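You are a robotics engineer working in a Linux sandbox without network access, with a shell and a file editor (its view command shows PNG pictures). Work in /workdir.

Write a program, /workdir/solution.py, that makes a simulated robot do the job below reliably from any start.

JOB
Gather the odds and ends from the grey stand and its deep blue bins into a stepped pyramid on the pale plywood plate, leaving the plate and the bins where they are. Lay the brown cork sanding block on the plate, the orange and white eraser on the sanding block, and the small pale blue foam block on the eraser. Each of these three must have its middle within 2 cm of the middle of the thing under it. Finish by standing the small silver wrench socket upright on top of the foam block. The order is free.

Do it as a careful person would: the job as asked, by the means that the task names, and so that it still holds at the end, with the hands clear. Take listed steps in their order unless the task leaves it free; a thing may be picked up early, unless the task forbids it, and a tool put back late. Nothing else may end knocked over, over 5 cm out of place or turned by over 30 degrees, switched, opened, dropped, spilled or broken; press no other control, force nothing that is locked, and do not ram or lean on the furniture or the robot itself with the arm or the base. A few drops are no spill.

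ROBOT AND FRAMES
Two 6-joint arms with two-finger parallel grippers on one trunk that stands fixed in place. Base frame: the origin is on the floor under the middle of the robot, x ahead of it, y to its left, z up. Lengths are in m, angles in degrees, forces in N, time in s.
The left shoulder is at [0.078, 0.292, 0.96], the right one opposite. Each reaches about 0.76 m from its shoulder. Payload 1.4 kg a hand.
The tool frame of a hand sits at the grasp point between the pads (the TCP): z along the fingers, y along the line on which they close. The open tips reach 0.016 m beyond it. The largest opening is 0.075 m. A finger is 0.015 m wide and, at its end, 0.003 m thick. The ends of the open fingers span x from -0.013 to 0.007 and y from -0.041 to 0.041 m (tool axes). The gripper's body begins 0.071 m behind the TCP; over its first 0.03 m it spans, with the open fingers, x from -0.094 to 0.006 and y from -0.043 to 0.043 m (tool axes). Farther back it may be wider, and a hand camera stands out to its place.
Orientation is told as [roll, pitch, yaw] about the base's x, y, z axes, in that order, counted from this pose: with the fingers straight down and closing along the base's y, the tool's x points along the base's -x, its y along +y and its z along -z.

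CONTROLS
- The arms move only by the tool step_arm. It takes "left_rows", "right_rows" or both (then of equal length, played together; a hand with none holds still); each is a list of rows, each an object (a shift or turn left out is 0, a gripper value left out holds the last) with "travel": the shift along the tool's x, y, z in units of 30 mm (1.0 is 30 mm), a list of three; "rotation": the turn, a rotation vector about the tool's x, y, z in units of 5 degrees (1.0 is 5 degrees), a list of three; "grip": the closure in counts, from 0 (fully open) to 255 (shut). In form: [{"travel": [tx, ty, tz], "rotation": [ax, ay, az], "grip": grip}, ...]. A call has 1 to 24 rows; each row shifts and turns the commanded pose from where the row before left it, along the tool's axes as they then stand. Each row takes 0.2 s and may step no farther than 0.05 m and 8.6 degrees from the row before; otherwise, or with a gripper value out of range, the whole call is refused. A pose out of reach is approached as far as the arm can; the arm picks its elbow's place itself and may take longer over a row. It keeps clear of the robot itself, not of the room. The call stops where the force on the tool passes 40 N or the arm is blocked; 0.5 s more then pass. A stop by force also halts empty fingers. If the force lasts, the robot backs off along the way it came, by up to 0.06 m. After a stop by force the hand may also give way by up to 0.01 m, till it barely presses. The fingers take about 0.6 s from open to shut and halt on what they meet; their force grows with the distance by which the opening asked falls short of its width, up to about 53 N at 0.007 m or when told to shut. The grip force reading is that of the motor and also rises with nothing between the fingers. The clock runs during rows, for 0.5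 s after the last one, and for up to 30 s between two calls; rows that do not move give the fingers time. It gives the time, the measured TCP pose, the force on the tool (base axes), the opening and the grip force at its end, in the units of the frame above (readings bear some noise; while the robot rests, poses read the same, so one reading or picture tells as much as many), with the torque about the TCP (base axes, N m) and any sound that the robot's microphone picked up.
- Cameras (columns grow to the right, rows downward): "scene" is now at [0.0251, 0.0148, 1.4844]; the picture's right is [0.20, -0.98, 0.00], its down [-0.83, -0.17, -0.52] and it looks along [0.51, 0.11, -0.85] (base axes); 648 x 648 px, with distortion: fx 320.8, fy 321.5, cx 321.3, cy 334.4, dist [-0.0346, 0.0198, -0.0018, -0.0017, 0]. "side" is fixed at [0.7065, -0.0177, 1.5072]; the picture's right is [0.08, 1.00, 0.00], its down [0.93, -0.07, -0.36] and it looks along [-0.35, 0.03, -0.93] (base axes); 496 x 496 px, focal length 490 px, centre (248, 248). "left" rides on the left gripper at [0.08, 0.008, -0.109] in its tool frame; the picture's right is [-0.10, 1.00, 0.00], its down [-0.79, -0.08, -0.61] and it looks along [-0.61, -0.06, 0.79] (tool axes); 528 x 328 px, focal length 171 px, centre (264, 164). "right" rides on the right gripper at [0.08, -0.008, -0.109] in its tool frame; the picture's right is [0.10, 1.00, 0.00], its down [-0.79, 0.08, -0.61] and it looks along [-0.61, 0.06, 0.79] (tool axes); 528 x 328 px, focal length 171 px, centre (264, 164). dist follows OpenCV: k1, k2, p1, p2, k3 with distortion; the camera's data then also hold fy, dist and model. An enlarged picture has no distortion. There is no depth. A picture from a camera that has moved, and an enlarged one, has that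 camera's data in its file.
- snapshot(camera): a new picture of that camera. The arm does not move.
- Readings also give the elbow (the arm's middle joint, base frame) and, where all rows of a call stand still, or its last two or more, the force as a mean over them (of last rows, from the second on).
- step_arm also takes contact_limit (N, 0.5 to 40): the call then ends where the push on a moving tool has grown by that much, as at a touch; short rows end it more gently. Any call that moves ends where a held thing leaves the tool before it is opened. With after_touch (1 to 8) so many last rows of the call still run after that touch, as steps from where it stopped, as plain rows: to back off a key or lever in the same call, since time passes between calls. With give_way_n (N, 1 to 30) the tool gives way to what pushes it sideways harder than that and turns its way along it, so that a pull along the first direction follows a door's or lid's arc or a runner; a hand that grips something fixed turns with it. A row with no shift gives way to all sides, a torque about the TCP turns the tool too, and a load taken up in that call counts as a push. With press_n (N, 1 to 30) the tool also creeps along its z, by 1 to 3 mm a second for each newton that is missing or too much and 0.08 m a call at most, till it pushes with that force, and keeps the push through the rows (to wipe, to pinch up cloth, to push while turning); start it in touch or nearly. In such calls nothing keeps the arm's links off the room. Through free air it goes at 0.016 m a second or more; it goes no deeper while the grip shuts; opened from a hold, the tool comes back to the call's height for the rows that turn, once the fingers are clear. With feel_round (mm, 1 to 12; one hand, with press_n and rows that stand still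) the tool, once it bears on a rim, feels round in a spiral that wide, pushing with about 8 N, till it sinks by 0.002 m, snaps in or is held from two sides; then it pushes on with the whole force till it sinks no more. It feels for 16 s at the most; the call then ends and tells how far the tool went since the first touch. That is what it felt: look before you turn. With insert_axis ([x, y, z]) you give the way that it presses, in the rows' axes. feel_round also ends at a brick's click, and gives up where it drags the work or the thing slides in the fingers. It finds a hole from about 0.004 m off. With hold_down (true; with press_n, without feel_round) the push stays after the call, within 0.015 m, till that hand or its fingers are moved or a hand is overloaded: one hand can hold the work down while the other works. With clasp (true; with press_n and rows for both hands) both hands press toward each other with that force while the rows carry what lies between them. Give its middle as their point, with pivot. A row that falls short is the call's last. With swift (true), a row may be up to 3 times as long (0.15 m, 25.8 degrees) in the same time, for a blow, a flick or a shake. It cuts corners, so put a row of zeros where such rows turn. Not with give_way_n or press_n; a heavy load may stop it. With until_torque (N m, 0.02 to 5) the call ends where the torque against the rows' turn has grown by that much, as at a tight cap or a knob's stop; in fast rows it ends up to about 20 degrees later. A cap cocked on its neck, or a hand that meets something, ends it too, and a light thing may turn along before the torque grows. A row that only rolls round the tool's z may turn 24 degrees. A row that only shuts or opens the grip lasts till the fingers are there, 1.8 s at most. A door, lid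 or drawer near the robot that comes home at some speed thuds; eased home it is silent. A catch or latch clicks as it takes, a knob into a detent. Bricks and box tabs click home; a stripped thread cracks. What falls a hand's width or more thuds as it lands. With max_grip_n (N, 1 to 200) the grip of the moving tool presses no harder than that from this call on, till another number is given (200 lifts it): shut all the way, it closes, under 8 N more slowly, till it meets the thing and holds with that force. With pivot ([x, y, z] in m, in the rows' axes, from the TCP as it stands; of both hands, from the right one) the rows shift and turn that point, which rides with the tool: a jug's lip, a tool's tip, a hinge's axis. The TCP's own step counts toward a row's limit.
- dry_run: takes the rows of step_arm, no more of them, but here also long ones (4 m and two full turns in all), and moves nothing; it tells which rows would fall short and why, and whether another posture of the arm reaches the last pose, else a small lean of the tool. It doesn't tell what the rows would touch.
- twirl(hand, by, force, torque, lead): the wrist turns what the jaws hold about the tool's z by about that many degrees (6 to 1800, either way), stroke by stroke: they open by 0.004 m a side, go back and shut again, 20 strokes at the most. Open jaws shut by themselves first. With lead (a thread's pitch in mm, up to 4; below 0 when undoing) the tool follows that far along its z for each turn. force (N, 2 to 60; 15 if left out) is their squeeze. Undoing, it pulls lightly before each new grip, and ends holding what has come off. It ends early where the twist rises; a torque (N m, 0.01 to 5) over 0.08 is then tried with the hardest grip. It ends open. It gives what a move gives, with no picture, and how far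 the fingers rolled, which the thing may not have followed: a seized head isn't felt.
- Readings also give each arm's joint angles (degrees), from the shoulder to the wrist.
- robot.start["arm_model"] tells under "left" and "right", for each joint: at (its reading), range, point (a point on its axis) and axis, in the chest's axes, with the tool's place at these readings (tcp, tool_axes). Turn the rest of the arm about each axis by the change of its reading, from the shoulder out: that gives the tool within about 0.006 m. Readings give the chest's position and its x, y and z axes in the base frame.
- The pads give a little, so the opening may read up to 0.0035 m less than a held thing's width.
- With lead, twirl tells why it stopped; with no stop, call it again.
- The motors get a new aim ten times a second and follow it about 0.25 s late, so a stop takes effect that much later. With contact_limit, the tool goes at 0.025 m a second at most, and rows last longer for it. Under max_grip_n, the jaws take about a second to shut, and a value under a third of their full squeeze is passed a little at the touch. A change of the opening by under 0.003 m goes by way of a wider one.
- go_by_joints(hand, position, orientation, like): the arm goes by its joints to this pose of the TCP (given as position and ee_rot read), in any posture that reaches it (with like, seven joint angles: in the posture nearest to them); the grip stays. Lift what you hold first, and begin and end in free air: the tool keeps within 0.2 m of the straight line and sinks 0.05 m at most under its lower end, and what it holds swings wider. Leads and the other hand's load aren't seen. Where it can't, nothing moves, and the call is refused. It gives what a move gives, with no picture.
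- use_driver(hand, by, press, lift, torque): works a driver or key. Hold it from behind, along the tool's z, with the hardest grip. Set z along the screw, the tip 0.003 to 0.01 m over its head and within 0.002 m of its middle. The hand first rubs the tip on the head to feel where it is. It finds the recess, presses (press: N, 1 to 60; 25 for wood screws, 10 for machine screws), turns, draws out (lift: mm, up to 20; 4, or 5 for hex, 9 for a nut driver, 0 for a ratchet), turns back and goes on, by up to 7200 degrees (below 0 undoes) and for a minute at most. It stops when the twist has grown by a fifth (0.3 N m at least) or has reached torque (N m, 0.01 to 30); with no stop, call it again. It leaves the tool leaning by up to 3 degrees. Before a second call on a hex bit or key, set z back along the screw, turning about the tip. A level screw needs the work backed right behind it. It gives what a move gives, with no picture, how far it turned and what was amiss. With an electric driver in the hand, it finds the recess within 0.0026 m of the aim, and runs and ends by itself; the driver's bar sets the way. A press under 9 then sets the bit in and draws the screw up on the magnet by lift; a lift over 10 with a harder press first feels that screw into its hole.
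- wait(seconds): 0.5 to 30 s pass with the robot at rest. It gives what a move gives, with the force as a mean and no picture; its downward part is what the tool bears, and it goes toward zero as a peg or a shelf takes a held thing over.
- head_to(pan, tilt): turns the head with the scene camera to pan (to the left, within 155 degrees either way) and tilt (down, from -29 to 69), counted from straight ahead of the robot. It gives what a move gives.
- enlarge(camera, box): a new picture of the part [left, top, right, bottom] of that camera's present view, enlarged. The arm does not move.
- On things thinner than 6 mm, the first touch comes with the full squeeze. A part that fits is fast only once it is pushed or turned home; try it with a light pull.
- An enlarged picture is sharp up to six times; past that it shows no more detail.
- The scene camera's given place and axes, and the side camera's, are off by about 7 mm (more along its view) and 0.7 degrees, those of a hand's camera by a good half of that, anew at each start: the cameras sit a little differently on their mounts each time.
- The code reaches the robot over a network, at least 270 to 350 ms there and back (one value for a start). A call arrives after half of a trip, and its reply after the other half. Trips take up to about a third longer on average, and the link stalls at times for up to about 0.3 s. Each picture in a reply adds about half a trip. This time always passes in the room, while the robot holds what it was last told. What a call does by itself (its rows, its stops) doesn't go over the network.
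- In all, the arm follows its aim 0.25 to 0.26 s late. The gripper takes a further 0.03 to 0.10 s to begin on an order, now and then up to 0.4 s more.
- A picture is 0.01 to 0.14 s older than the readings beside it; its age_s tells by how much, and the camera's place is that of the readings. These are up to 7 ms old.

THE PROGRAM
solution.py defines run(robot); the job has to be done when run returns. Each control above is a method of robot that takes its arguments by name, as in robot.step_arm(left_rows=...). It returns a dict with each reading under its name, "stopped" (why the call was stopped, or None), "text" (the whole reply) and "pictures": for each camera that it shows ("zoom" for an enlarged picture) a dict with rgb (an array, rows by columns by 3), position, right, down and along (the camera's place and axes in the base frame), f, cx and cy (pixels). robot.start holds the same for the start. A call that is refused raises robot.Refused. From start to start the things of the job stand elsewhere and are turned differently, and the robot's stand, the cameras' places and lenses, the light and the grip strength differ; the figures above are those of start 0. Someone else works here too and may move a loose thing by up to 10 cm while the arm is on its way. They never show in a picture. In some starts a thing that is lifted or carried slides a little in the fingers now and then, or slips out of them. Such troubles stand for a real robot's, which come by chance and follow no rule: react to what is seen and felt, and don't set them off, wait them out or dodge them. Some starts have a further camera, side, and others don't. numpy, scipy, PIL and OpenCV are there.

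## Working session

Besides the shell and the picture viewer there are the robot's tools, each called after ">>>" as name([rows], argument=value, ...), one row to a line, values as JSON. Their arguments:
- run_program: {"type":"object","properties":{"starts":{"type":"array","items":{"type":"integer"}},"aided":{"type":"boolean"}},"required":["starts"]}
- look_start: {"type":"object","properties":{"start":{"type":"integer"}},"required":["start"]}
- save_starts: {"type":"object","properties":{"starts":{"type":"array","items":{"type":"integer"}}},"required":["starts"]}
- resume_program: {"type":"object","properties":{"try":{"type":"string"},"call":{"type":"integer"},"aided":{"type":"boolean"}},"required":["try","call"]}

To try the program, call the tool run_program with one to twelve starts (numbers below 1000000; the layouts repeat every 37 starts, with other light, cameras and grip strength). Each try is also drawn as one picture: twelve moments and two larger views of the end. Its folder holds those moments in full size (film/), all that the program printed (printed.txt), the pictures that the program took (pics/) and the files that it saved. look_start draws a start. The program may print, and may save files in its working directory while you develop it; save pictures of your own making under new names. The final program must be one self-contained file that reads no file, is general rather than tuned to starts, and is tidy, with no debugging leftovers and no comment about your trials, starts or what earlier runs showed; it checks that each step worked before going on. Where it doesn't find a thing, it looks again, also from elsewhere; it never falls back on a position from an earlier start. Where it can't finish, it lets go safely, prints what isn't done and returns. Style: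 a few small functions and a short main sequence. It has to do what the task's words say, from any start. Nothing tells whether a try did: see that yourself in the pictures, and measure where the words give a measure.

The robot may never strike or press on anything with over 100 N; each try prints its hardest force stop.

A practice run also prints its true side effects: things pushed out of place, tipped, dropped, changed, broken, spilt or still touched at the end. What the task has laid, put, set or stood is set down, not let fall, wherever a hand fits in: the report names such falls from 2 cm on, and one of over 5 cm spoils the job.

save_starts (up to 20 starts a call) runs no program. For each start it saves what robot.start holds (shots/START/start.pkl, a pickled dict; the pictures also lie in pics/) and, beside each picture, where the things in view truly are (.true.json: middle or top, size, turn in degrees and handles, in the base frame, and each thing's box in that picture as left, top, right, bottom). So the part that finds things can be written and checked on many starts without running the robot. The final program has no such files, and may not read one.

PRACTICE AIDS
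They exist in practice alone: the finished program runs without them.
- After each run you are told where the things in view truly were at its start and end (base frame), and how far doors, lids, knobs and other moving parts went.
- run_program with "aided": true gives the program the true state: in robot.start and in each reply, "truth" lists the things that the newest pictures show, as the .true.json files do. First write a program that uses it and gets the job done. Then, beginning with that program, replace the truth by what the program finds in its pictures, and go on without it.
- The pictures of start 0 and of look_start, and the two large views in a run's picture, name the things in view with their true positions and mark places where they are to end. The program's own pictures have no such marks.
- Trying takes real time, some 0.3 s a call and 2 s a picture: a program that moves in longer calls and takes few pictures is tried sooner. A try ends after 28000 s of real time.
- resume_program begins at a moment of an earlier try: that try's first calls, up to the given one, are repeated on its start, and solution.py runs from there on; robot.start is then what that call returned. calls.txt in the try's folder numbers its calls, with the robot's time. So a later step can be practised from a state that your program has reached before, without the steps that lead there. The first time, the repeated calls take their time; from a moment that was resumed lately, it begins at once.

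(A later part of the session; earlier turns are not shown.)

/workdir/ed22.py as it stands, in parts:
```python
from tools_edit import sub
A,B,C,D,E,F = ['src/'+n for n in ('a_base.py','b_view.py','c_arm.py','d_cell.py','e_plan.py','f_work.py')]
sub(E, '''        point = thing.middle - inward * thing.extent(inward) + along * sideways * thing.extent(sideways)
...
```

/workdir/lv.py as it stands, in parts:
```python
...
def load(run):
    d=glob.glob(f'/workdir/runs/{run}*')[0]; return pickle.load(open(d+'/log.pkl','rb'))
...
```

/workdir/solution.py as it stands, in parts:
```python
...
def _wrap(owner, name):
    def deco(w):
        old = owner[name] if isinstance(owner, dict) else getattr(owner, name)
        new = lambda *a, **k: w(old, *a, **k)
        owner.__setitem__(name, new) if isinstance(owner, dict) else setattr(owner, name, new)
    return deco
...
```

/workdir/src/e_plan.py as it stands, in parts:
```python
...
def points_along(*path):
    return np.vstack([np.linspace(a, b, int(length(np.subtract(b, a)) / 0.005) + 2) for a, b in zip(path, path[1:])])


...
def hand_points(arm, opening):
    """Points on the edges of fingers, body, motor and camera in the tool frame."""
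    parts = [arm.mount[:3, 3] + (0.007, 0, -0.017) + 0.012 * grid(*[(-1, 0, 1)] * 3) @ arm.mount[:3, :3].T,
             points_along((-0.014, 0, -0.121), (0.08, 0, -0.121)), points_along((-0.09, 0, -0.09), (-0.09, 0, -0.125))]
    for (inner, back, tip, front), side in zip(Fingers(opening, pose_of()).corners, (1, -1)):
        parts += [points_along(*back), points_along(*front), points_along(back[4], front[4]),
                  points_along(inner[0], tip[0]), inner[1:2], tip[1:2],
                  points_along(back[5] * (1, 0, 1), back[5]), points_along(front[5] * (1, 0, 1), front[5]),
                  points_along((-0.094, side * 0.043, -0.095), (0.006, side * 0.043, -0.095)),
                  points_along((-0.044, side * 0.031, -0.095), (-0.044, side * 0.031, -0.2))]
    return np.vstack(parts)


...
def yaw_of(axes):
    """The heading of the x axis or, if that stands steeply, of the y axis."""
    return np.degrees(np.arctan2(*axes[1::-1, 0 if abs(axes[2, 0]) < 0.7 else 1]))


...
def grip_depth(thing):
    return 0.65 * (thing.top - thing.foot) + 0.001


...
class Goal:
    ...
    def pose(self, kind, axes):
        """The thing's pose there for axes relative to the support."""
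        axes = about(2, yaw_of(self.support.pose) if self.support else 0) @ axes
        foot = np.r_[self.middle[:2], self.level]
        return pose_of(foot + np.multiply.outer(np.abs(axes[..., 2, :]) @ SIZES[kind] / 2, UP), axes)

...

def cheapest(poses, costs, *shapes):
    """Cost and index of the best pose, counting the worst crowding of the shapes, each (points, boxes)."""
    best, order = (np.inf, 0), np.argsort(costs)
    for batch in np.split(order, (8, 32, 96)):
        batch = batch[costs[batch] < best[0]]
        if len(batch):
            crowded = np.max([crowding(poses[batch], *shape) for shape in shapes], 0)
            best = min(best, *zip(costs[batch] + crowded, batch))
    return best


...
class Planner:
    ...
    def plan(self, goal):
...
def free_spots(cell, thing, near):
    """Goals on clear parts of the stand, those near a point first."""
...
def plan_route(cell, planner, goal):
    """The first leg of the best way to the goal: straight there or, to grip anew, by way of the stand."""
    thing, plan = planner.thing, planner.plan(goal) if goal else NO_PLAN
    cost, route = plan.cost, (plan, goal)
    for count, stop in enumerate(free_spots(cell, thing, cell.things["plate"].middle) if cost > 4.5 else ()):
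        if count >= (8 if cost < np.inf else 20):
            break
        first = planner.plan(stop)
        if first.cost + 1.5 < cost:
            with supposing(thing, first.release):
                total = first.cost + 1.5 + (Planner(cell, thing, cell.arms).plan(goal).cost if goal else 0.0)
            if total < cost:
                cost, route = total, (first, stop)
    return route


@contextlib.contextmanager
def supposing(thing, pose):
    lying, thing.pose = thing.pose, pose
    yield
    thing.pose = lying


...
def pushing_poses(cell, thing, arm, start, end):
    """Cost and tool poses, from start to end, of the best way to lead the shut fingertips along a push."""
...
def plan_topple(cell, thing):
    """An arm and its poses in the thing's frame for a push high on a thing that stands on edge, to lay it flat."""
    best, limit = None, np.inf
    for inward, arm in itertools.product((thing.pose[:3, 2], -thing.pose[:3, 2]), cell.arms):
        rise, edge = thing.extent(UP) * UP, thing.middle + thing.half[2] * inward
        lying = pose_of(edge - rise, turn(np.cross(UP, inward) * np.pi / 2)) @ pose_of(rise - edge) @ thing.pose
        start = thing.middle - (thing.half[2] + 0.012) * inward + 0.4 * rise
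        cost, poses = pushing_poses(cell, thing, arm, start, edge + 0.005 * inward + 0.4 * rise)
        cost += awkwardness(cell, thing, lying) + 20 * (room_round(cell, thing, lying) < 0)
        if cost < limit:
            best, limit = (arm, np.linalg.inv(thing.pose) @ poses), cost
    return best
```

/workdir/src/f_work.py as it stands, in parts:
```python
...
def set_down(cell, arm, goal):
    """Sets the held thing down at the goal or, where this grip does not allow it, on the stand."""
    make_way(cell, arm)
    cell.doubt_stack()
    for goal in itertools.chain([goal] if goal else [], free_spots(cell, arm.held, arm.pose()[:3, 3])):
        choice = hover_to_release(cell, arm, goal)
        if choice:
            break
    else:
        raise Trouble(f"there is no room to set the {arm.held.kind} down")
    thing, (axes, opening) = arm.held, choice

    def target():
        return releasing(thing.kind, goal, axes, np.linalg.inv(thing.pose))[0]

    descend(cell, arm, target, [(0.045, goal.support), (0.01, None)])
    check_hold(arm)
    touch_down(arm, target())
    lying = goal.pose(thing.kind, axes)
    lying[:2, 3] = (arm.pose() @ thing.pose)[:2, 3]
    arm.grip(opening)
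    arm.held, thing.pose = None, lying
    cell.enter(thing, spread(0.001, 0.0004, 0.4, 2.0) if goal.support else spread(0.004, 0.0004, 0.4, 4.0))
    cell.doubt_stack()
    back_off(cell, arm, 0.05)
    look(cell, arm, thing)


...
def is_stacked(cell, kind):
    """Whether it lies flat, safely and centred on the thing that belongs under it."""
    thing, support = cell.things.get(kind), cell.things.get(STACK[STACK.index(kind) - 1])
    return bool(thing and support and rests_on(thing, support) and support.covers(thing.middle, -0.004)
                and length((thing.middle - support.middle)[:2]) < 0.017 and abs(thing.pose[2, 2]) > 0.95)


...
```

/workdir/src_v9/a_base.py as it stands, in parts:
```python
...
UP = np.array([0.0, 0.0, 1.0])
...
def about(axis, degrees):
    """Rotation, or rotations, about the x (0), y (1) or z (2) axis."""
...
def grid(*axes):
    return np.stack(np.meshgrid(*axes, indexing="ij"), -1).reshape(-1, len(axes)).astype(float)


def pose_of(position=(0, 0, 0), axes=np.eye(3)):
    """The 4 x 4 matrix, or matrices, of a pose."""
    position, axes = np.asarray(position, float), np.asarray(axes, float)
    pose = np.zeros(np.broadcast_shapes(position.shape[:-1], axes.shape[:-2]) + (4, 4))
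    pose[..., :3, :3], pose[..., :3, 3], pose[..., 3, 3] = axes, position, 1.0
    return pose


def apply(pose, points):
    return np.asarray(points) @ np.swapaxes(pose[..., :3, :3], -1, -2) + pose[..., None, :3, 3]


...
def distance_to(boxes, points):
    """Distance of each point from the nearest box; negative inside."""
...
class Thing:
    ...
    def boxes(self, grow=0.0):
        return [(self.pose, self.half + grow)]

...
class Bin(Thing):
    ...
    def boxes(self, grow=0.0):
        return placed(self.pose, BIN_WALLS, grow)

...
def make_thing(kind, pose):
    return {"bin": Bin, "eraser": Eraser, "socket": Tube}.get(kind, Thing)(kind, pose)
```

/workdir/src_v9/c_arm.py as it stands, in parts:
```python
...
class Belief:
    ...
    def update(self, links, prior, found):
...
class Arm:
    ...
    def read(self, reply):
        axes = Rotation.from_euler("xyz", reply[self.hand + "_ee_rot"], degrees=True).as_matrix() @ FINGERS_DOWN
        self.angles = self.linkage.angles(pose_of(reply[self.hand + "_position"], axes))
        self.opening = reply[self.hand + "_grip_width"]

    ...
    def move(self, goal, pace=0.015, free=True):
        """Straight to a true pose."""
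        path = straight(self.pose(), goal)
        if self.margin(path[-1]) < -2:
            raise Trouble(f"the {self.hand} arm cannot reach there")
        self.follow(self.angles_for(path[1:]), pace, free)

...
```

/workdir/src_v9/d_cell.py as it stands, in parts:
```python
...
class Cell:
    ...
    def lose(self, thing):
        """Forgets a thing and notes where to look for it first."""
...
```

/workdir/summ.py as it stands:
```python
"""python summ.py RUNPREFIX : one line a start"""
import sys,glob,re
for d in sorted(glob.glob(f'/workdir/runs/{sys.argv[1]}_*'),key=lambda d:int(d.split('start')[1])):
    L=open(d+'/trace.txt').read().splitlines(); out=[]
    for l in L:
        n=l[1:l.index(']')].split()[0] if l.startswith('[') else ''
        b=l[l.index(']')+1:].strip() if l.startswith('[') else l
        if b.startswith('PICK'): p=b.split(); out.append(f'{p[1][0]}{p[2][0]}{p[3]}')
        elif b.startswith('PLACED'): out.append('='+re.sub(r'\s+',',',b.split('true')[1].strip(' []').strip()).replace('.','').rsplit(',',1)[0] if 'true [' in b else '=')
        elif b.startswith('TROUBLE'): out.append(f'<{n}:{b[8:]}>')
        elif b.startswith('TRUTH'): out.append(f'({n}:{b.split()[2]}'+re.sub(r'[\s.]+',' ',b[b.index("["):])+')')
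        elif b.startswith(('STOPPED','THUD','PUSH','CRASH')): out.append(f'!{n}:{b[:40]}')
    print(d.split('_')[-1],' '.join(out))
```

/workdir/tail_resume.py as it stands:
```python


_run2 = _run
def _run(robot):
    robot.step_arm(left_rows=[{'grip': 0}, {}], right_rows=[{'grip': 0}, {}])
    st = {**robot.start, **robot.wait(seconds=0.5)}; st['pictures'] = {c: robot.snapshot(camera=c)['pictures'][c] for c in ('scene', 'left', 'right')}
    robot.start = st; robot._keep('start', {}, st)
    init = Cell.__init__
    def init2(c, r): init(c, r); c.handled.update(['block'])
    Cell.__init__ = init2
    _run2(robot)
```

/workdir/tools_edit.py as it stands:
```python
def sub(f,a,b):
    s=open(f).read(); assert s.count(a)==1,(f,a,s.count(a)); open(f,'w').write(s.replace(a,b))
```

View /tmp/lv.png

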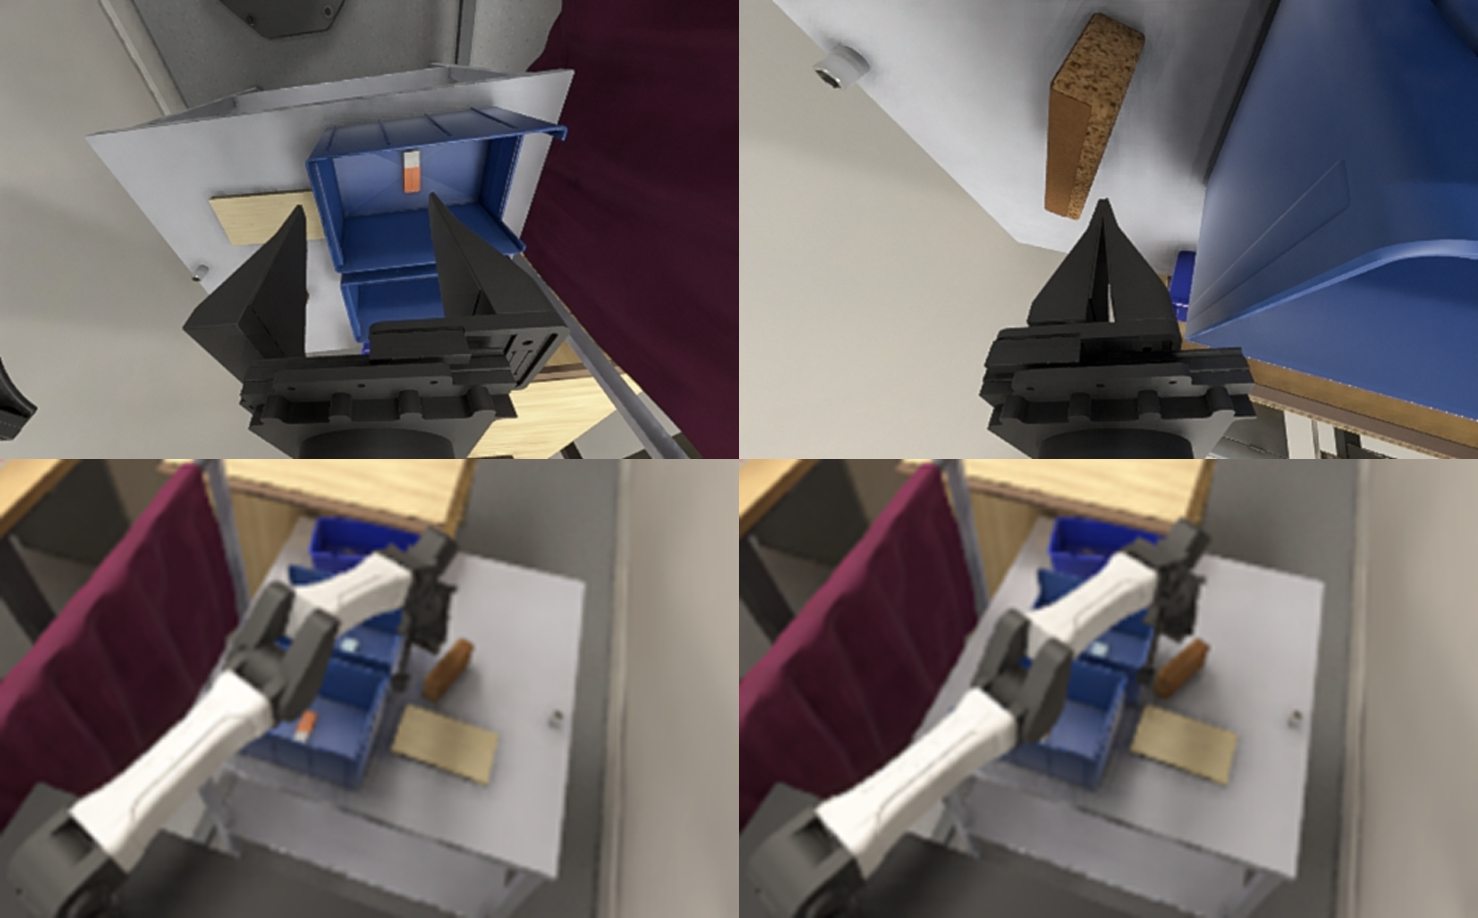

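```bash
cd /workdir && cat > t76.py <<'EOF'
import lv,numpy as np
from lv import m
globals().update({k:v for k,v in vars(m).items() if not k.startswith('__')})
np.set_printoptions(precision=1,suppress=True,linewidth=200)
calls,_=lv.load('035')
def state(i):
    while calls[i][3] is None: i-=1
    return lv.state(calls[i])
for n in (28,32,33,34,35,52,53,55,57,58,59,60,61):
    c=calls[n+1][2]; cell=state(n+1); arm=cell.arms[0]; arm.read(c)
    tb=[t for j in range(n+2) for t in calls[j][2].get('truth') or [] if t['name']=='spares bin'][-1]
    tk=[t for j in range(n+2) for t in calls[j][2].get('truth') or [] if t['name']=='sanding block'][-1]
    b=make_thing('bin',pose_of(tb['centre'],about(2,tb['yaw']-90)))
    P=hand_points(arm,arm.opening); W=apply(arm.pose(),P)
    d=distance_to(b.boxes(),np.float32(W)); k=d.argmin()
    corner=apply(b.pose,grid([-.1175],(-.075,0,.075),[.0625]))
    print(n,'tcp',arm.pose()[:3,3]*1000,'near',round(d[k]*1000),P[k]*1000,'cam',round(d[:27].min()*1000),'rim in tool',(apply(np.linalg.inv(arm.pose()),corner)*1000).round().tolist(),tb['centre'],tb['yaw'])
print(arm.mount[:3,3])
EOF
python t76.py
```

```text
Traceback (most recent call last):
  File "/workdir/t76.py", line 10, in <module>
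    c=calls[n+1][2]; cell=state(n+1); arm=cell.arms[0]; arm.read(c)
                                                        ~~~~~~~~^^^
  File "<string>", line 734, in read
KeyError: 'left_ee_rot'
```

```bash
cd /workdir && sed -i 's/for n in (28,32,33,34,35,52,53,55,57,58,59,60,61)/for n in (27,32,33,34,35,51,52,55,57,58,59,60,61)/' t76.py && python t76.py
```

```text
27 tcp [618.8  58.7 682.5] near 9 [  7.   26.1 -63.8] cam 37 rim in tool [[-80.0, 36.0, -24.0], [-12.0, 35.0, -56.0], [56.0, 34.0, -87.0]] [0.607, 0.227, 0.662] 180.0
32 tcp [609.8  58.1 679.5] near 9 [  7.   26.1 -67.5] cam 43 rim in tool [[-89.0, 35.0, -26.0], [-21.0, 35.0, -55.0], [48.0, 34.0, -85.0]] [0.607, 0.227, 0.662] 180.0
33 tcp [618.9  55.5 675.4] near 8 [  7.   26.1 -75. ] cam 34 rim in tool [[-84.0, 35.0, -31.0], [-16.0, 34.0, -62.0], [52.0, 34.0, -94.0]] [0.608, 0.226, 0.662] -180.0
34 tcp [615.6  23.  676.3] near 14 [  7.   26.1 -75. ] cam 36 rim in tool [[-85.0, 41.0, -30.0], [-19.0, 40.0, -64.0], [48.0, 40.0, -99.0]] [0.603, 0.199, 0.664] -180.0
35 tcp [614.5  23.2 676.3] near 13 [  7.   26.1 -75. ] cam 37 rim in tool [[-85.0, 40.0, -29.0], [-18.0, 39.0, -62.0], [49.0, 39.0, -96.0]] [0.603, 0.198, 0.662] -180.0
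51 tcp [607.5  73.7 724.3] near -1 [ 5.   7.4 -3.2] cam 72 rim in tool [[-65.0, 7.0, 27.0], [4.0, 7.0, -3.0], [72.0, 6.0, -33.0]] [0.603, 0.198, 0.662] -180.0
52 tcp [640.8  49.6 719.7] near 15 [  5.2  13.8 -24. ] cam 40 rim in tool [[-37.0, 30.0, 7.0], [28.0, 27.0, -30.0], [93.0, 24.0, -67.0]] [0.603, 0.198, 0.662] -180.0
55 tcp [598.4  80.  716.1] near -3 [  5.    9.5 -12. ] cam 67 rim in tool [[-71.0, 6.0, 41.0], [-12.0, 6.0, -4.0], [48.0, 5.0, -50.0]] [0.605, 0.206, 0.662] -180.0
57 tcp [605.3  72.7 708.6] near -3 [  5.4  15.3 -28. ] cam 57 rim in tool [[-70.0, 11.0, 31.0], [-12.0, 9.0, -16.0], [46.0, 8.0, -63.0]] [0.605, 0.206, 0.662] -180.0
58 tcp [605.4  72.9 706.9] near -4 [  5.6  16.8 -32. ] cam 56 rim in tool [[-71.0, 13.0, 29.0], [-13.0, 11.0, -19.0], [44.0, 10.0, -67.0]] [0.604, 0.209, 0.662] 180.0
59 tcp [605.   73.3 705.6] near -4 [  5.6  16.8 -32. ] cam 54 rim in tool [[-70.0, 12.0, 27.0], [-12.0, 12.0, -21.0], [45.0, 11.0, -70.0]] [0.603, 0.21, 0.662] 179.0
60 tcp [603.4  73.7 703.9] near -4 [  5.8  18.3 -36. ] cam 54 rim in tool [[-72.0, 13.0, 25.0], [-14.0, 13.0, -23.0], [44.0, 13.0, -70.0]] [0.602, 0.212, 0.662] 179.0
61 tcp [611.   66.3 683.6] near -3 [  6.8  24.8 -56. ] cam 44 rim in tool [[-81.0, 19.0, 4.0], [-24.0, 17.0, -45.0], [32.0, 16.0, -94.0]] [0.603, 0.218, 0.662] 179.0
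[ 0.1  0.  -0.1]
```

```bash
cd /workdir && cat > ed23.py <<'EOF'
from tools_edit import sub
A,B,C,D,E,F = ['src/'+n for n in ('a_base.py','b_view.py','c_arm.py','d_cell.py','e_plan.py','f_work.py')]
sub(E, '''                  points_along((-0.094, side * 0.043, -0.095), (0.006, side * 0.043, -0.095)),
''', '''                  *(points_along((-0.094, side * 0.043, z), (0.006, side * 0.043, z)) for z in (-0.071, -0.095)),
''')
sub(E, '''        start = thing.middle - (thing.half[2] + 0.012) * inward + 0.4 * rise
        cost, poses = pushing_poses(cell, thing, arm, start, edge + 0.005 * inward + 0.4 * rise)
''', '''        touch, way = thing.middle - thing.half[2] * inward + 0.3 * rise, inward + 0.45 * UP
        cost, poses = pushing_poses(cell, thing, arm, touch - 0.012 * way, touch + (2 * thing.half[2] + 0.005) * way)
''')
sub(E, '''for a push high on a thing that stands on edge, to lay it flat."""''', '''for a rising push that lays it flat if it stands on edge."""''')
EOF
python ed23.py && cat >> tail_resume.py <<'EOF'
_n = [0]
@_wrap(_G, 'move_next')
def _(old, cell):
    _n[0] += 1
    if _n[0] > 3 or is_stacked(cell, 'block'): raise KeyError('enough')
    old(cell)
EOF
./build.sh && cat tail_resume.py >> solution.py && python -c "import solution"
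```

```text
2010 solution.py
```

>>> resume_program(try="032_start112", call=22, aided=true)

```text
start 112: the program crashed; ended at 170 s after 48 calls; force stops 0; side effects: sander tipped; picture: runs/036_start112/film.png
truly, at the start (base frame, m): sanding block middle [0.639, -0.024, 0.615], turned 180.0 degrees; plywood hatch blank middle [0.49, -0.001, 0.606], turned -93.0 degrees; eraser middle [0.437, 0.227, 0.61], turned 180.0 degrees; foam offcut middle [0.607, 0.207, 0.615], turned 180.0 degrees; wrench socket middle [0.585, -0.169, 0.614], turned 32.0 degrees; tubing bin middle [0.437, 0.227, 0.662], turned 180.0 degrees; spares bin middle [0.607, 0.227, 0.662], turned 180.0 degrees; maroon dust sheet middle [0.347, 0.501, 0.67], its own corners [[0.671, 0.532, 0.372], [0.042, 0.516, 0.382], [0.008, 0.474, 0.484], [0.666, 0.474, 0.492]], 7% lying open
truly, at the end (base frame, m): sanding block middle [0.62, 0.051, 0.631], turned 166.0 degrees; plywood hatch blank middle [0.488, -0.001, 0.606], turned -92.0 degrees; eraser middle [0.437, 0.227, 0.61], turned 180.0 degrees; foam offcut middle [0.607, 0.207, 0.615], turned 180.0 degrees; wrench socket middle [0.585, -0.169, 0.614], turned 32.0 degrees; tubing bin middle [0.437, 0.227, 0.662], turned 180.0 degrees; spares bin middle [0.607, 0.227, 0.662], turned 180.0 degrees; spanner middle [0.838, 0.217, 0.608], turned -92.0 degrees; blue parts bin middle [0.836, 0.232, 0.637], turned -169.0 degrees
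Traceback (most recent call last):
  File "solution.py", line 2008, in run
    try: _run(_Robot(robot))
         ~~~~^^^^^^^^^^^^^^^
  File "solution.py", line 2021, in _run
    _run2(robot)
    ~~~~~^^^^^^^
  File "solution.py", line 1880, in run
    move_next(cell)
    ~~~~~~~~~^^^^^^
  File "solution.py", line 1932, in <lambda>
    new = lambda *a, **k: w(old, *a, **k)
                          ~^^^^^^^^^^^^^^
  File "solution.py", line 2026, in _
    if _n[0] > 3 or is_stacked(cell, 'block'): raise KeyError('enough')
                                               ^^^^^^^^^^^^^^^^^^^^^^^^
KeyError: 'enough'
```

```bash
cd /workdir && sed -n 9,60p runs/036_start112/trace.txt | cut -c1-170
```

```text
[  9  51.3] PUSH block right y-0 p37 r12 [-25.2 -25.6  20.3] [24.  40.4 21.2]
[ 10  72.0]     grip 0.0000 -> 0.0000 
[ 11  77.0]     move r 515 miss [-6.8  1.2 -3.1]
[ 12  77.0]   look r z0.713 jump [-7.2  2.9  5. ]  blo:1.00/0.71/3 blo:1.00/0.71/2 blo:1.00/0.71/3 blo:1.00/0.71/3 soc:1.07/0.51/3 bin:0.86/0.58/2
[ 13  79.4]     move r 32 miss [-3.4 -2.3 -4.3]
[ 14  79.4]   look r z0.672 jump [-1.3  1.   0.2]  blo:1.00/0.70/1 blo:1.00/0.70/0 blo:1.00/0.70/1 blo:1.00/0.70/1 pla:0.92/0.67/0 soc:1.06/0.53/1 bin:0.70/0.49/1
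[ 15  81.5]     move r 4 miss [ 0.  -0.2 -0.8]
[ 16  83.4]     move r 20 miss [-0.4 -0.2 -0.4]
[ 17  89.0]    TRUTH moved block [16. 29.  1.] tilt 94
[ 18  90.5]     move r 52 miss [ 0.5 -1.4  0.6]
[ 19  93.2]     move r 7 miss [ 1.4 -0.6 -0.5]
[ 19  93.2] INSPECT [598.6  -7.1 630.9] ['block']
[ 20  95.6]     move r 146 miss [2.9 0.8 0.5]
[ 21  95.6]   look r z0.773 jump [2.4 0.7 2.9]  pla:0.99/0.68/2 soc:0.77/0.52/1 bin:0.30/0.66/2 bin:0.82/0.57/2
[ 21  95.6]   locate block True blo:0.99/0.71/0 [614.   24.2 631. ] yaw161 [ 4.   5.2 -0. ] 161.0
[ 21  95.6] PUSH block right y15 p48 r0 [-21.7 -29.1  18.3] [15.  44.6 21.2]
[ 22 102.6]     grip 0.0000 -> 0.0000 
[ 23 104.8]     move r 115 miss [-1.1 -0.4  0.5]
[ 24 104.8]   look r z0.716 jump [-0.8 -2.9  0.3]  blo:0.99/0.72/3 blo:0.99/0.72/1 blo:0.99/0.72/3 blo:0.99/0.72/3 bin:0.72/0.51/1
[ 25 107.2]     move r 41 miss [-0.1 -0.6  0.1]
[ 26 107.2]   look r z0.675 jump [-2.  -0.2  0.5]  blo:1.00/0.74/2 blo:1.00/0.74/0 blo:1.00/0.74/2 blo:1.00/0.74/2 bin:0.44/0.40/1
[ 27 109.4]     move r 2 miss [-3.4 -1.4 -4.6]
[ 28 110.6]     move r 6 miss [3.7 1.6 3.5]
[ 29 111.9]     move r 5 miss [0.3 2.  1.9]
[ 30 113.4]     move r 3 miss [-0.7 -1.9 -1.2]
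[ 31 115.5]     move r 24 miss [-3.3 -0.3 -3.1]
[ 32 121.1]    TRUTH moved block [10. 26.  3.] tilt 104
[ 32 121.1]     move r 54 miss [-0.6 -1.4 -1.3]
[ 33 123.8]     move r 5 miss [0.5 0.4 1.4]
[ 33 123.8] INSPECT [611.1  23.8 631. ] ['block']
[ 34 126.2]    TRUTH moved block [-2. -7. -3.] tilt 90
[ 34 126.2]     move r 145 miss [2.5 1.8 4. ]
[ 35 126.2]   look r z0.777 jump [0.7 0.8 2.5]  pla:1.00/0.67/1 soc:0.97/0.48/1 bin:0.46/0.66/4 bin:0.82/0.58/2
[ 35 126.2]   locate block True blo:0.98/0.71/0 [620.6  41.5 631. ] yaw-13 [ 2.6  3.5 -0. ] 167.0
[ 35 126.2] PUSH block left y15 p48 r-0 [-19.3 -29.7  18.3] [10.7 45.8 21.1]
[ 36 139.7]     move r 458 miss [-1.4  0.6  5.7]
[ 37 145.4]     grip 0.0000 -> 0.0000 
[ 38 150.7]     move l 536 miss [-1.3 -1.9 -1.2]
[ 39 150.7]   look l z0.713 jump [ -7.  -16.5   7.8]  blo:0.97/0.73/9 blo:0.97/0.73/6 blo:0.97/0.73/9 blo:0.97/0.73/9 bin:0.74/0.58/1
[ 40 153.3]     move l 16 miss [-1.2  1.9 -3.4]
[ 41 155.2]     move l 28 miss [-1.8  1.3 -2. ]
[ 42 155.2]   look l z0.672 jump [-1.5 -1.   0.2]  blo:0.99/0.75/1 blo:0.99/0.75/0 blo:0.99/0.75/1 blo:0.99/0.75/1 bin:0.39/0.39/0
[ 43 157.2]     move l 2 miss [ 0.8 -0.9  0.8]
[ 44 159.5]     move l 24 miss [ 1.2 -0.8  2.3]
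[ 45 164.9]    TRUTH moved block [ 5. 24.  3.] tilt 110
[ 45 164.9]     move l 51 miss [-0.2  0.9 -0. ]
[ 46 167.0]    TRUTH moved block [ 0. -2.  0.] tilt 107
[ 46 167.0]     move l 8 miss [0.6 0.6 1.7]
[ 46 167.0] INSPECT [616.6  40.3 631. ] ['block']
[ 47 169.5]    TRUTH moved block [-3. -9. -3.] tilt 90
[ 47 169.5]     move l 141 miss [ 0.1 -0.2  0.6]
[ 48 169.5]   look l z0.773 jump [ 3.3 -4.4  1.9]  pla:0.99/0.67/3 soc:0.97/0.50/1 bin:0.33/0.72/1 bin:0.80/0.54/3
```

```bash
cd /workdir && cp src_v9/e_plan.py src_v9/f_work.py src/ && cat > ed24.py <<'EOF'
from tools_edit import sub
A,B,C,D,E,F = ['src/'+n for n in ('a_base.py','b_view.py','c_arm.py','d_cell.py','e_plan.py','f_work.py')]
sub(E, '''                  points_along((-0.094, side * 0.043, -0.095), (0.006, side * 0.043, -0.095)),
''', '''                  *(points_along((-0.094, side * 0.043, z), (0.006, side * 0.043, z)) for z in (-0.071, -0.095)),
''')
sub(E, '''def cheapest(poses, costs, *shapes):''', '''class Lean(Goal):
    """A spot at which a thing that stood on edge is set down so aslant that it sinks flat."""

    def turns(self, kind):
        axes = about(2, np.arange(0, 360, 15))[:, None] @ about(0, np.arange(45, 360, 90))
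        return axes.reshape(-1, 3, 3), np.zeros(axes.size // 9)


def cheapest(poses, costs, *shapes):''')
sub(E, '''                cost, route = total, (first, stop)
    return route
''', '''                cost, route = total, (first, stop)
    if cost == np.inf and thing.kind != "socket" and abs(thing.pose[2, 2]) < 0.5:
        leans = [Lean(spot=stop.spot) for stop in itertools.islice(free_spots(cell, thing, thing.middle), 8)]
        route = min([route] + [(planner.plan(lean), lean) for lean in leans], key=lambda way: way[0].cost)
    return route
''')
sub(E, '''    return 0.65 * (thing.top - thing.foot) + 0.001
''', '''    return min(0.65 * (thing.top - thing.foot) + 0.001, 0.025)
''')
sub(F, '''    arm.held, thing.pose = None, lying
''', '''    arm.held, thing.pose = None, lying
    if isinstance(goal, Lean):
        cell.lose(thing)
        return arm.move(arm.pose() @ pose_of(-0.04 * UP), 0.006, free=False)
''')
EOF
python ed24.py && ./build.sh && cat tail_resume.py >> solution.py && python -c "import solution"
```

```text
2009 solution.py
```

>>> resume_program(try="032_start112", call=22, aided=true)

```text
start 112: the program crashed; ended at 237 s after 60 calls; force stops 0; side effects: none; picture: runs/037_start112/film.png
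truly, at the start (base frame, m): sanding block middle [0.639, -0.024, 0.615], turned 180.0 degrees; plywood hatch blank middle [0.49, -0.001, 0.606], turned -93.0 degrees; eraser middle [0.437, 0.227, 0.61], turned 180.0 degrees; foam offcut middle [0.607, 0.207, 0.615], turned 180.0 degrees; wrench socket middle [0.585, -0.169, 0.614], turned 32.0 degrees; tubing bin middle [0.437, 0.227, 0.662], turned 180.0 degrees; spares bin middle [0.607, 0.227, 0.662], turned 180.0 degrees; maroon dust sheet middle [0.347, 0.501, 0.67], its own corners [[0.671, 0.532, 0.372], [0.042, 0.516, 0.382], [0.008, 0.474, 0.484], [0.666, 0.474, 0.492]], 7% lying open
truly, at the end (base frame, m): sanding block middle [0.65, -0.046, 0.615], turned 84.0 degrees; plywood hatch blank middle [0.488, -0.001, 0.606], turned -92.0 degrees; eraser middle [0.437, 0.227, 0.61], turned 180.0 degrees; foam offcut middle [0.607, 0.207, 0.615], turned 180.0 degrees; wrench socket middle [0.585, -0.169, 0.614], turned 32.0 degrees; spares bin middle [0.607, 0.227, 0.662], turned 180.0 degrees; tubing bin middle [0.437, 0.227, 0.662], turned 180.0 degrees; spanner middle [0.838, 0.217, 0.608], turned -92.0 degrees; blue parts bin middle [0.836, 0.232, 0.637], turned -169.0 degrees
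Traceback (most recent call last):
  File "solution.py", line 2007, in run
    try: _run(_Robot(robot))
         ~~~~^^^^^^^^^^^^^^^
  File "solution.py", line 2020, in _run
    _run2(robot)
    ~~~~~^^^^^^^
  File "solution.py", line 1879, in run
    move_next(cell)
    ~~~~~~~~~^^^^^^
  File "solution.py", line 1931, in <lambda>
    new = lambda *a, **k: w(old, *a, **k)
                          ~^^^^^^^^^^^^^^
  File "solution.py", line 2025, in _
    if _n[0] > 3 or is_stacked(cell, 'block'): raise KeyError('enough')
                                               ^^^^^^^^^^^^^^^^^^^^^^^^
KeyError: 'enough'
```

```bash
cd /workdir && sed -n 9,70p runs/037_start112/trace.txt | cut -c1-150
```

```text
[  9  51.3] PICK block left 0.9 y-31 p36 r0 to [632.3 -64.6 600. ]
[ 10  68.0]     grip 0.0600 -> 0.0599 
[ 11  73.0]     move l 530 miss [-3.5 -0.7  2. ]
[ 12  73.0]   look l z0.724 jump [-10.4 -16.9   8.8]  blo:0.96/0.68/7 blo:0.97/0.72/6 blo:0.96/0.68/7 blo:0.96/0.68/7 pla:0.98/0.65/0 soc:0.59/0.63/2 
[ 13  75.8]     move l 18 miss [ 0.5 -0.4 -1.3]
[ 14  75.8]    LOOSENED
[ 14  75.8]   look l z0.711 jump [-1.8 -0.7  0.8]  blo:0.99/0.69/3 blo:0.99/0.72/1 blo:0.99/0.72/1 blo:0.99/0.72/1 pla:0.99/0.66/0 soc:0.63/0.59/1 bin
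[ 14  75.8]  plan 0.8 w60 y-31 p32 r0 [16.6 21.6 -0. ]
[ 15  78.7]     move l 22 miss [-4.5  3.2 -6.3]
[ 16  78.7]   look l z0.682 jump [-0.2 -0.6 -1.6]  blo:0.99/0.73/4 blo:0.99/0.70/1 blo:0.99/0.73/4 blo:0.99/0.73/4 pla:0.99/0.65/0 soc:0.62/0.66/0 bin
[ 17  80.7]     move l 6 miss [-0.5  1.4 -3. ]
[ 18  82.8]     move l 28 miss [ 6.7 -3.6  6.2]
[ 19  82.8]   look l z0.659 jump [-0.7 -0.8 -0.2]  blo:0.98/0.71/1 blo:0.98/0.74/0 blo:0.98/0.71/1 blo:0.98/0.71/1 pla:0.95/0.64/0 soc:0.55/0.65/1 bin
[ 20  85.2]     move l 10 miss [-0.9  0.4 -2.9]
[ 21  87.5]    TRUTH moved block [-1. -2.  0.] tilt 90
[ 21  87.5]     grip 0.0000 -> 0.0293 
[ 22  89.2]     move l 40 miss [-0.6  0.6 -2.8]
[ 22  89.2] PLACE block
[ 23  92.5]     move l 60 miss [-0.1 -1.9 -1.4]
[ 24  92.5]   look l z0.692 jump [-2.1 -1.7  2.4] held [-1.6 -0.2] -2.2 blo:1.00/0.73/3 blo:1.00/0.73/2 blo:0.98/0.66/3 blo:0.99/0.73/12 blo:0.87/0.63
[ 25  95.3]     move l 31 miss [-0.9 -1.   1.4]
[ 26  95.3]   look l z0.660 jump [-0.7 -0.4  0.3] held [-0.2  0.3] -0.6 blo:1.00/0.71/0 blo:1.00/0.71/0 blo:0.99/0.65/2 blo:1.00/0.71/5 blo:0.87/0.56/
[ 27  98.5]     move l 11 miss [ 2.4 -0.2  1.9]
[ 28  99.9]     grip 0.0593 -> 0.0593 [5.5 4.4 6.3]
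[ 29 105.6]    TRUTH moved block [ 13.   7. -14.] tilt 0
[ 30 107.4]     move l 40 miss [2.2 0.6 1.9]
[ 30 107.4] INSPECT [634.6 -65.  632.5] ['block']
[ 31 109.1]     move l 25 miss [ 3.  -0.2  5.1]
[ 32 112.2]     move l 89 miss [ 4.8 -0.1 14.1]
[ 33 112.2]   look l z0.787 jump [3.  0.1 0.9]  pla:0.99/0.64/2 soc:0.55/0.65/0
[ 33 112.2]   locate block True blo:1.00/0.71/0 [641.4 -57.5 615. ] yaw96 [-0.6  4.5  0. ] 95.0
[ 33 112.2] PUSH block right y30 p48 r0 [ 19.9 -70.8   2.4] [-13.7  26.3  -0. ]
[ 34 145.1]     move l 473 miss [0.6 1.3 0.1]
[ 35 150.8]     grip 0.0000 -> 0.0000 
[ 36 156.0]     move r 542 miss [-4.4 -1.1 -3.6]
[ 37 156.0]   look r z0.679 jump [4.3 4.2 4.3]  blo:1.00/0.69/4 blo:1.00/0.69/2 blo:1.00/0.69/4 blo:1.00/0.69/4 bin:0.60/0.44/3
[ 38 158.0]     move r 9 miss [0.5 0.3 1. ]
[ 39 159.7]     move r 33 miss [-1.8 -1.1 -1. ]
[ 40 159.7]   look r z0.641 jump [-1.2 -2.4  0.7]  blo:1.00/0.70/1 blo:1.00/0.70/0 blo:1.00/0.70/1 blo:1.00/0.70/1 soc:1.05/0.53/3 bin:0.47/0.42/1
[ 41 162.8]     move r 23 miss [-0.2  1.8 -0.6]
[ 42 165.7]    TRUTH moved block [-6. 14.  0.] tilt 0
[ 42 165.7]     move r 28 miss [ 0.8 -3.2  0.3]
[ 43 167.9]    TRUTH moved block [0. 2. 0.] tilt 0
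[ 43 167.9]     move r 1 miss [ 1.7 -0.4  0.4]
[ 44 169.6]     move r 25 miss [-2.1 -1.1 -2.2]
[ 44 169.6] INSPECT [641.4 -58.1 614.9] ['block']
[ 45 172.0]     move r 164 miss [2.7 2.7 0.8]
[ 46 172.0]   look r z0.773 jump [4.6 1.1 0.1]  soc:1.03/0.58/3 pla:0.99/0.65/0 bin:0.58/0.69/4 bin:0.87/0.62/3
[ 46 172.0]   locate block True blo:1.00/0.70/1 [634.6 -43.  614.9] yaw96 [-1.4  3.  -0.1] 96.0
[ 46 172.0] PUSH block left y15 p37 r-18 [-59.2  39.9   4.3] [29.3  8.9 -0. ]
[ 47 206.6]     move r 416 miss [-4.3 -1.9  5.5]
[ 48 211.5]     grip 0.0000 -> 0.0000 
[ 49 216.8]     move l 552 miss [-1.5 -2.3 -2.7]
[ 50 216.8]   look l z0.682 jump [-2.7 -0.4  0.2]  blo:1.00/0.70/1 blo:1.00/0.70/0 blo:1.00/0.70/1 blo:1.00/0.70/1 pla:0.98/0.67/0 soc:1.13/0.60/1 bin
[ 51 219.2]     move l 37 miss [ 0.5 -1.9  1.4]
[ 52 219.2]   look l z0.646 jump [-0.   1.7 -0.4]  blo:1.00/0.70/2 blo:1.00/0.70/0 blo:1.00/0.70/2 blo:1.00/0.70/2 pla:0.95/0.65/0 soc:0.93/0.59/1 bin
[ 53 221.1]     move l 4 miss [-3.   1.5 -4.5]
[ 54 222.6]     move l 6 miss [ 0.6 -0.4  0.6]
[ 55 225.0]     move l 26 miss [ 0.2 -0.5  0.6]
[ 56 229.9]    TRUTH moved block [14.  0.  0.] tilt 0
[ 56 229.9]     move l 31 miss [ 1.  -0.8  1.4]
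[ 57 232.2]     move l 5 miss [ 1.5  0.  -1.8]
```

```bash
cd /workdir && cat > ed25.py <<'EOF'
from tools_edit import sub
A,B,C,D,E,F = ['src/'+n for n in ('a_base.py','b_view.py','c_arm.py','d_cell.py','e_plan.py','f_work.py')]
sub(E, '''    if cost == np.inf and thing.kind != "socket" and abs(thing.pose[2, 2]) < 0.5:
        leans = [Lean(spot=stop.spot) for stop in itertools.islice(free_spots(cell, thing, thing.middle), 8)]
        route = min([route] + [(planner.plan(lean), lean) for lean in leans], key=lambda way: way[0].cost)
''', '')
sub(E, '''    cost, route = plan.cost, (plan, goal)
''', '''    cost, route = plan.cost, (plan, goal)
    on_edge = thing.kind in ("block", "eraser") and abs(thing.pose[2, 1]) > 0.5
''')
sub(E, '''        first = planner.plan(stop)
        if first.cost + 1.5 < cost:
            with supposing(thing, first.release):
''', '''        stop = Lean(spot=stop.spot) if on_edge else stop
        first = planner.plan(stop)
        if first.cost + 1.5 < cost:
            lying = stop.pose(thing.kind, about(2, yaw_of(first.release))) if on_edge else first.release
            with supposing(thing, lying):
''')
EOF
python ed25.py && ./build.sh && cat tail_resume.py >> solution.py && python -c "import solution"; cat t73.py; grep -n "INSPECT\|TROUBLE\|PICK" runs/030_start85/trace.txt | head -20 | cut -c1-140
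```

```text
2009 solution.py
# search for a kind in logged pictures: python t73.py RUN kind call...
import sys,time
from rep import *
calls,fits=load(sys.argv[1]); kind=sys.argv[2]; ims=[]; np.set_printoptions(precision=2,suppress=True,linewidth=200)
for n in map(int,sys.argv[3:]):
    t0=time.time()
    if calls[n][1]['camera']=='scene':
        cell=state(calls[n]); cell.head.robot=Bot(calls,n); v=m.View(pic(calls[n]),cell.head.camera()); v.balance(m.WORK_AREA.mean(0),cell.head.white); area=m.WORK_AREA
    else:
        cell,arm=cell_at(calls,n); v=m.look(cell,arm) if calls[n][0]=='snapshot' else arm.view(pic(calls[n]),cell.things['plate'].middle); arm.hide_load(v) if calls[n][0]!='snapshot' else 0; area=m.WORK_AREA
    cell.things.pop(kind,None); cell.handled.add(kind); F=m.search(cell,v,kind,area)
    print(n,f'{time.time()-t0:.1f}s',[(f'{f.merit:.2f}',(f.middle*1000).round(),f.pose[2,:3].round()) for f in F[:4]])
    K=4; im=cv2.resize(v.rgb[...,::-1].astype(np.uint8),None,fx=K,fy=K,interpolation=cv2.INTER_CUBIC)
    for f in F[:1]: draw(im,v,f,f.pose,[],K,(0,255,255))
    c0=np.int32(v.pixels(F[0].middle if F else cell.bins[0].middle)*K).clip(170,np.array(im.shape[1::-1])-170); x=im[c0[1]-170:c0[1]+170,c0[0]-170:c0[0]+170].copy(); cv2.putText(x,str(n),(4,16),0,.5,(0,255,255),1); ims.append(x)
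cv2.imwrite('/tmp/lv.png',sheet(ims,4))
11:[  6   6.4] PICK block right 4.8 y8 p45 r12 to plate
37:[ 28  67.0] PICK eraser left 4.4 y-89 p36 r0 to block
48:[ 37  99.4] TROUBLE the eraser is not where it was
50:[ 38 102.7] INSPECT [431.9 148.  662.5] ['eraser']
54:[ 41 105.5] PICK eraser right 4.3 y1 p20 r6 to block
75:[ 59 165.1] TROUBLE the right arm stopped: stopped in row 7 (right hand): the held thing left the tool; the commanded pose is now the mea
78:[ 61 168.0] INSPECT [431.1 147.5 662.8] ['eraser']
84:[ 66 178.9] PICK eraser left 8.2 y-116 p40 r-0 to block
101:[ 80 230.1] TROUBLE the left arm stopped: stopped in row 8 (left hand): the held thing left the tool; the commanded pose is now the meas
103:[ 81 231.5] INSPECT [426.  148.5 663.1] ['eraser']
108:[ 86 239.7] INSPECT [426.9 149.2 663.2] ['eraser']
112:[ 88 246.5] INSPECT [597.6 152.1 662.5] ['eraser']
116:[ 90 251.1] INSPECT [400. 100.] ['eraser']
120:[ 92 254.8] INSPECT [ 400. -100.] ['eraser']
124:[ 94 258.4] INSPECT [ 400. -300.] ['eraser']
129:[ 97 267.3] INSPECT [620. 100.] ['eraser']
134:[100 276.6] INSPECT [ 620. -100.] ['eraser']
139:[103 286.8] INSPECT [ 620. -300.] ['eraser']
144:[108 297.3] INSPECT [426.9 150.8 663.3] ['eraser']
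148:[110 304.2] INSPECT [597.2 152.9 662.5] ['eraser']
```

>>> resume_program(try="032_start112", call=22, aided=true)

```text
start 112: the program crashed; ended at 155 s after 54 calls; force stops 0; side effects: sander tipped; picture: runs/038_start112/film.png
truly, at the start (base frame, m): sanding block middle [0.639, -0.024, 0.615], turned 180.0 degrees; plywood hatch blank middle [0.49, -0.001, 0.606], turned -93.0 degrees; eraser middle [0.437, 0.227, 0.61], turned 180.0 degrees; foam offcut middle [0.607, 0.207, 0.615], turned 180.0 degrees; wrench socket middle [0.585, -0.169, 0.614], turned 32.0 degrees; tubing bin middle [0.437, 0.227, 0.662], turned 180.0 degrees; spares bin middle [0.607, 0.227, 0.662], turned 180.0 degrees; maroon dust sheet middle [0.347, 0.501, 0.67], its own corners [[0.671, 0.532, 0.372], [0.042, 0.516, 0.382], [0.008, 0.474, 0.484], [0.666, 0.474, 0.492]], 7% lying open
truly, at the end (base frame, m): sanding block middle [0.622, -0.07, 0.615], turned -176.0 degrees; plywood hatch blank middle [0.487, -0.001, 0.606], turned -92.0 degrees; eraser middle [0.437, 0.227, 0.61], turned 180.0 degrees; foam offcut middle [0.607, 0.207, 0.615], turned 180.0 degrees; wrench socket middle [0.585, -0.169, 0.614], turned 32.0 degrees; spares bin middle [0.607, 0.227, 0.662], turned 180.0 degrees; tubing bin middle [0.437, 0.227, 0.662], turned 180.0 degrees; spanner middle [0.838, 0.217, 0.608], turned -92.0 degrees; blue parts bin middle [0.836, 0.232, 0.637], turned -169.0 degrees
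the left fingers stopped: out of reach
the left arm stopped: held up
the left arm stopped: held up
the left arm stopped: held up
Traceback (most recent call last):
  File "solution.py", line 2007, in run
    try: _run(_Robot(robot))
         ~~~~^^^^^^^^^^^^^^^
  File "solution.py", line 2020, in _run
    _run2(robot)
    ~~~~~^^^^^^^
  File "solution.py", line 1879, in run
    move_next(cell)
    ~~~~~~~~~^^^^^^
  File "solution.py", line 1931, in <lambda>
    new = lambda *a, **k: w(old, *a, **k)
                          ~^^^^^^^^^^^^^^
  File "solution.py", line 2025, in _
    if _n[0] > 3 or is_stacked(cell, 'block'): raise KeyError('enough')
                                               ^^^^^^^^^^^^^^^^^^^^^^^^
KeyError: 'enough'
```

```bash
cd /workdir && python summ.py 038
```

```text
start112 bl0.9 <34:the left fingers stopped: out of reach> <48:the left arm stopped: held up> <53:the left arm stopped: held up> !54:CRASH Traceback (most recent call last):
```

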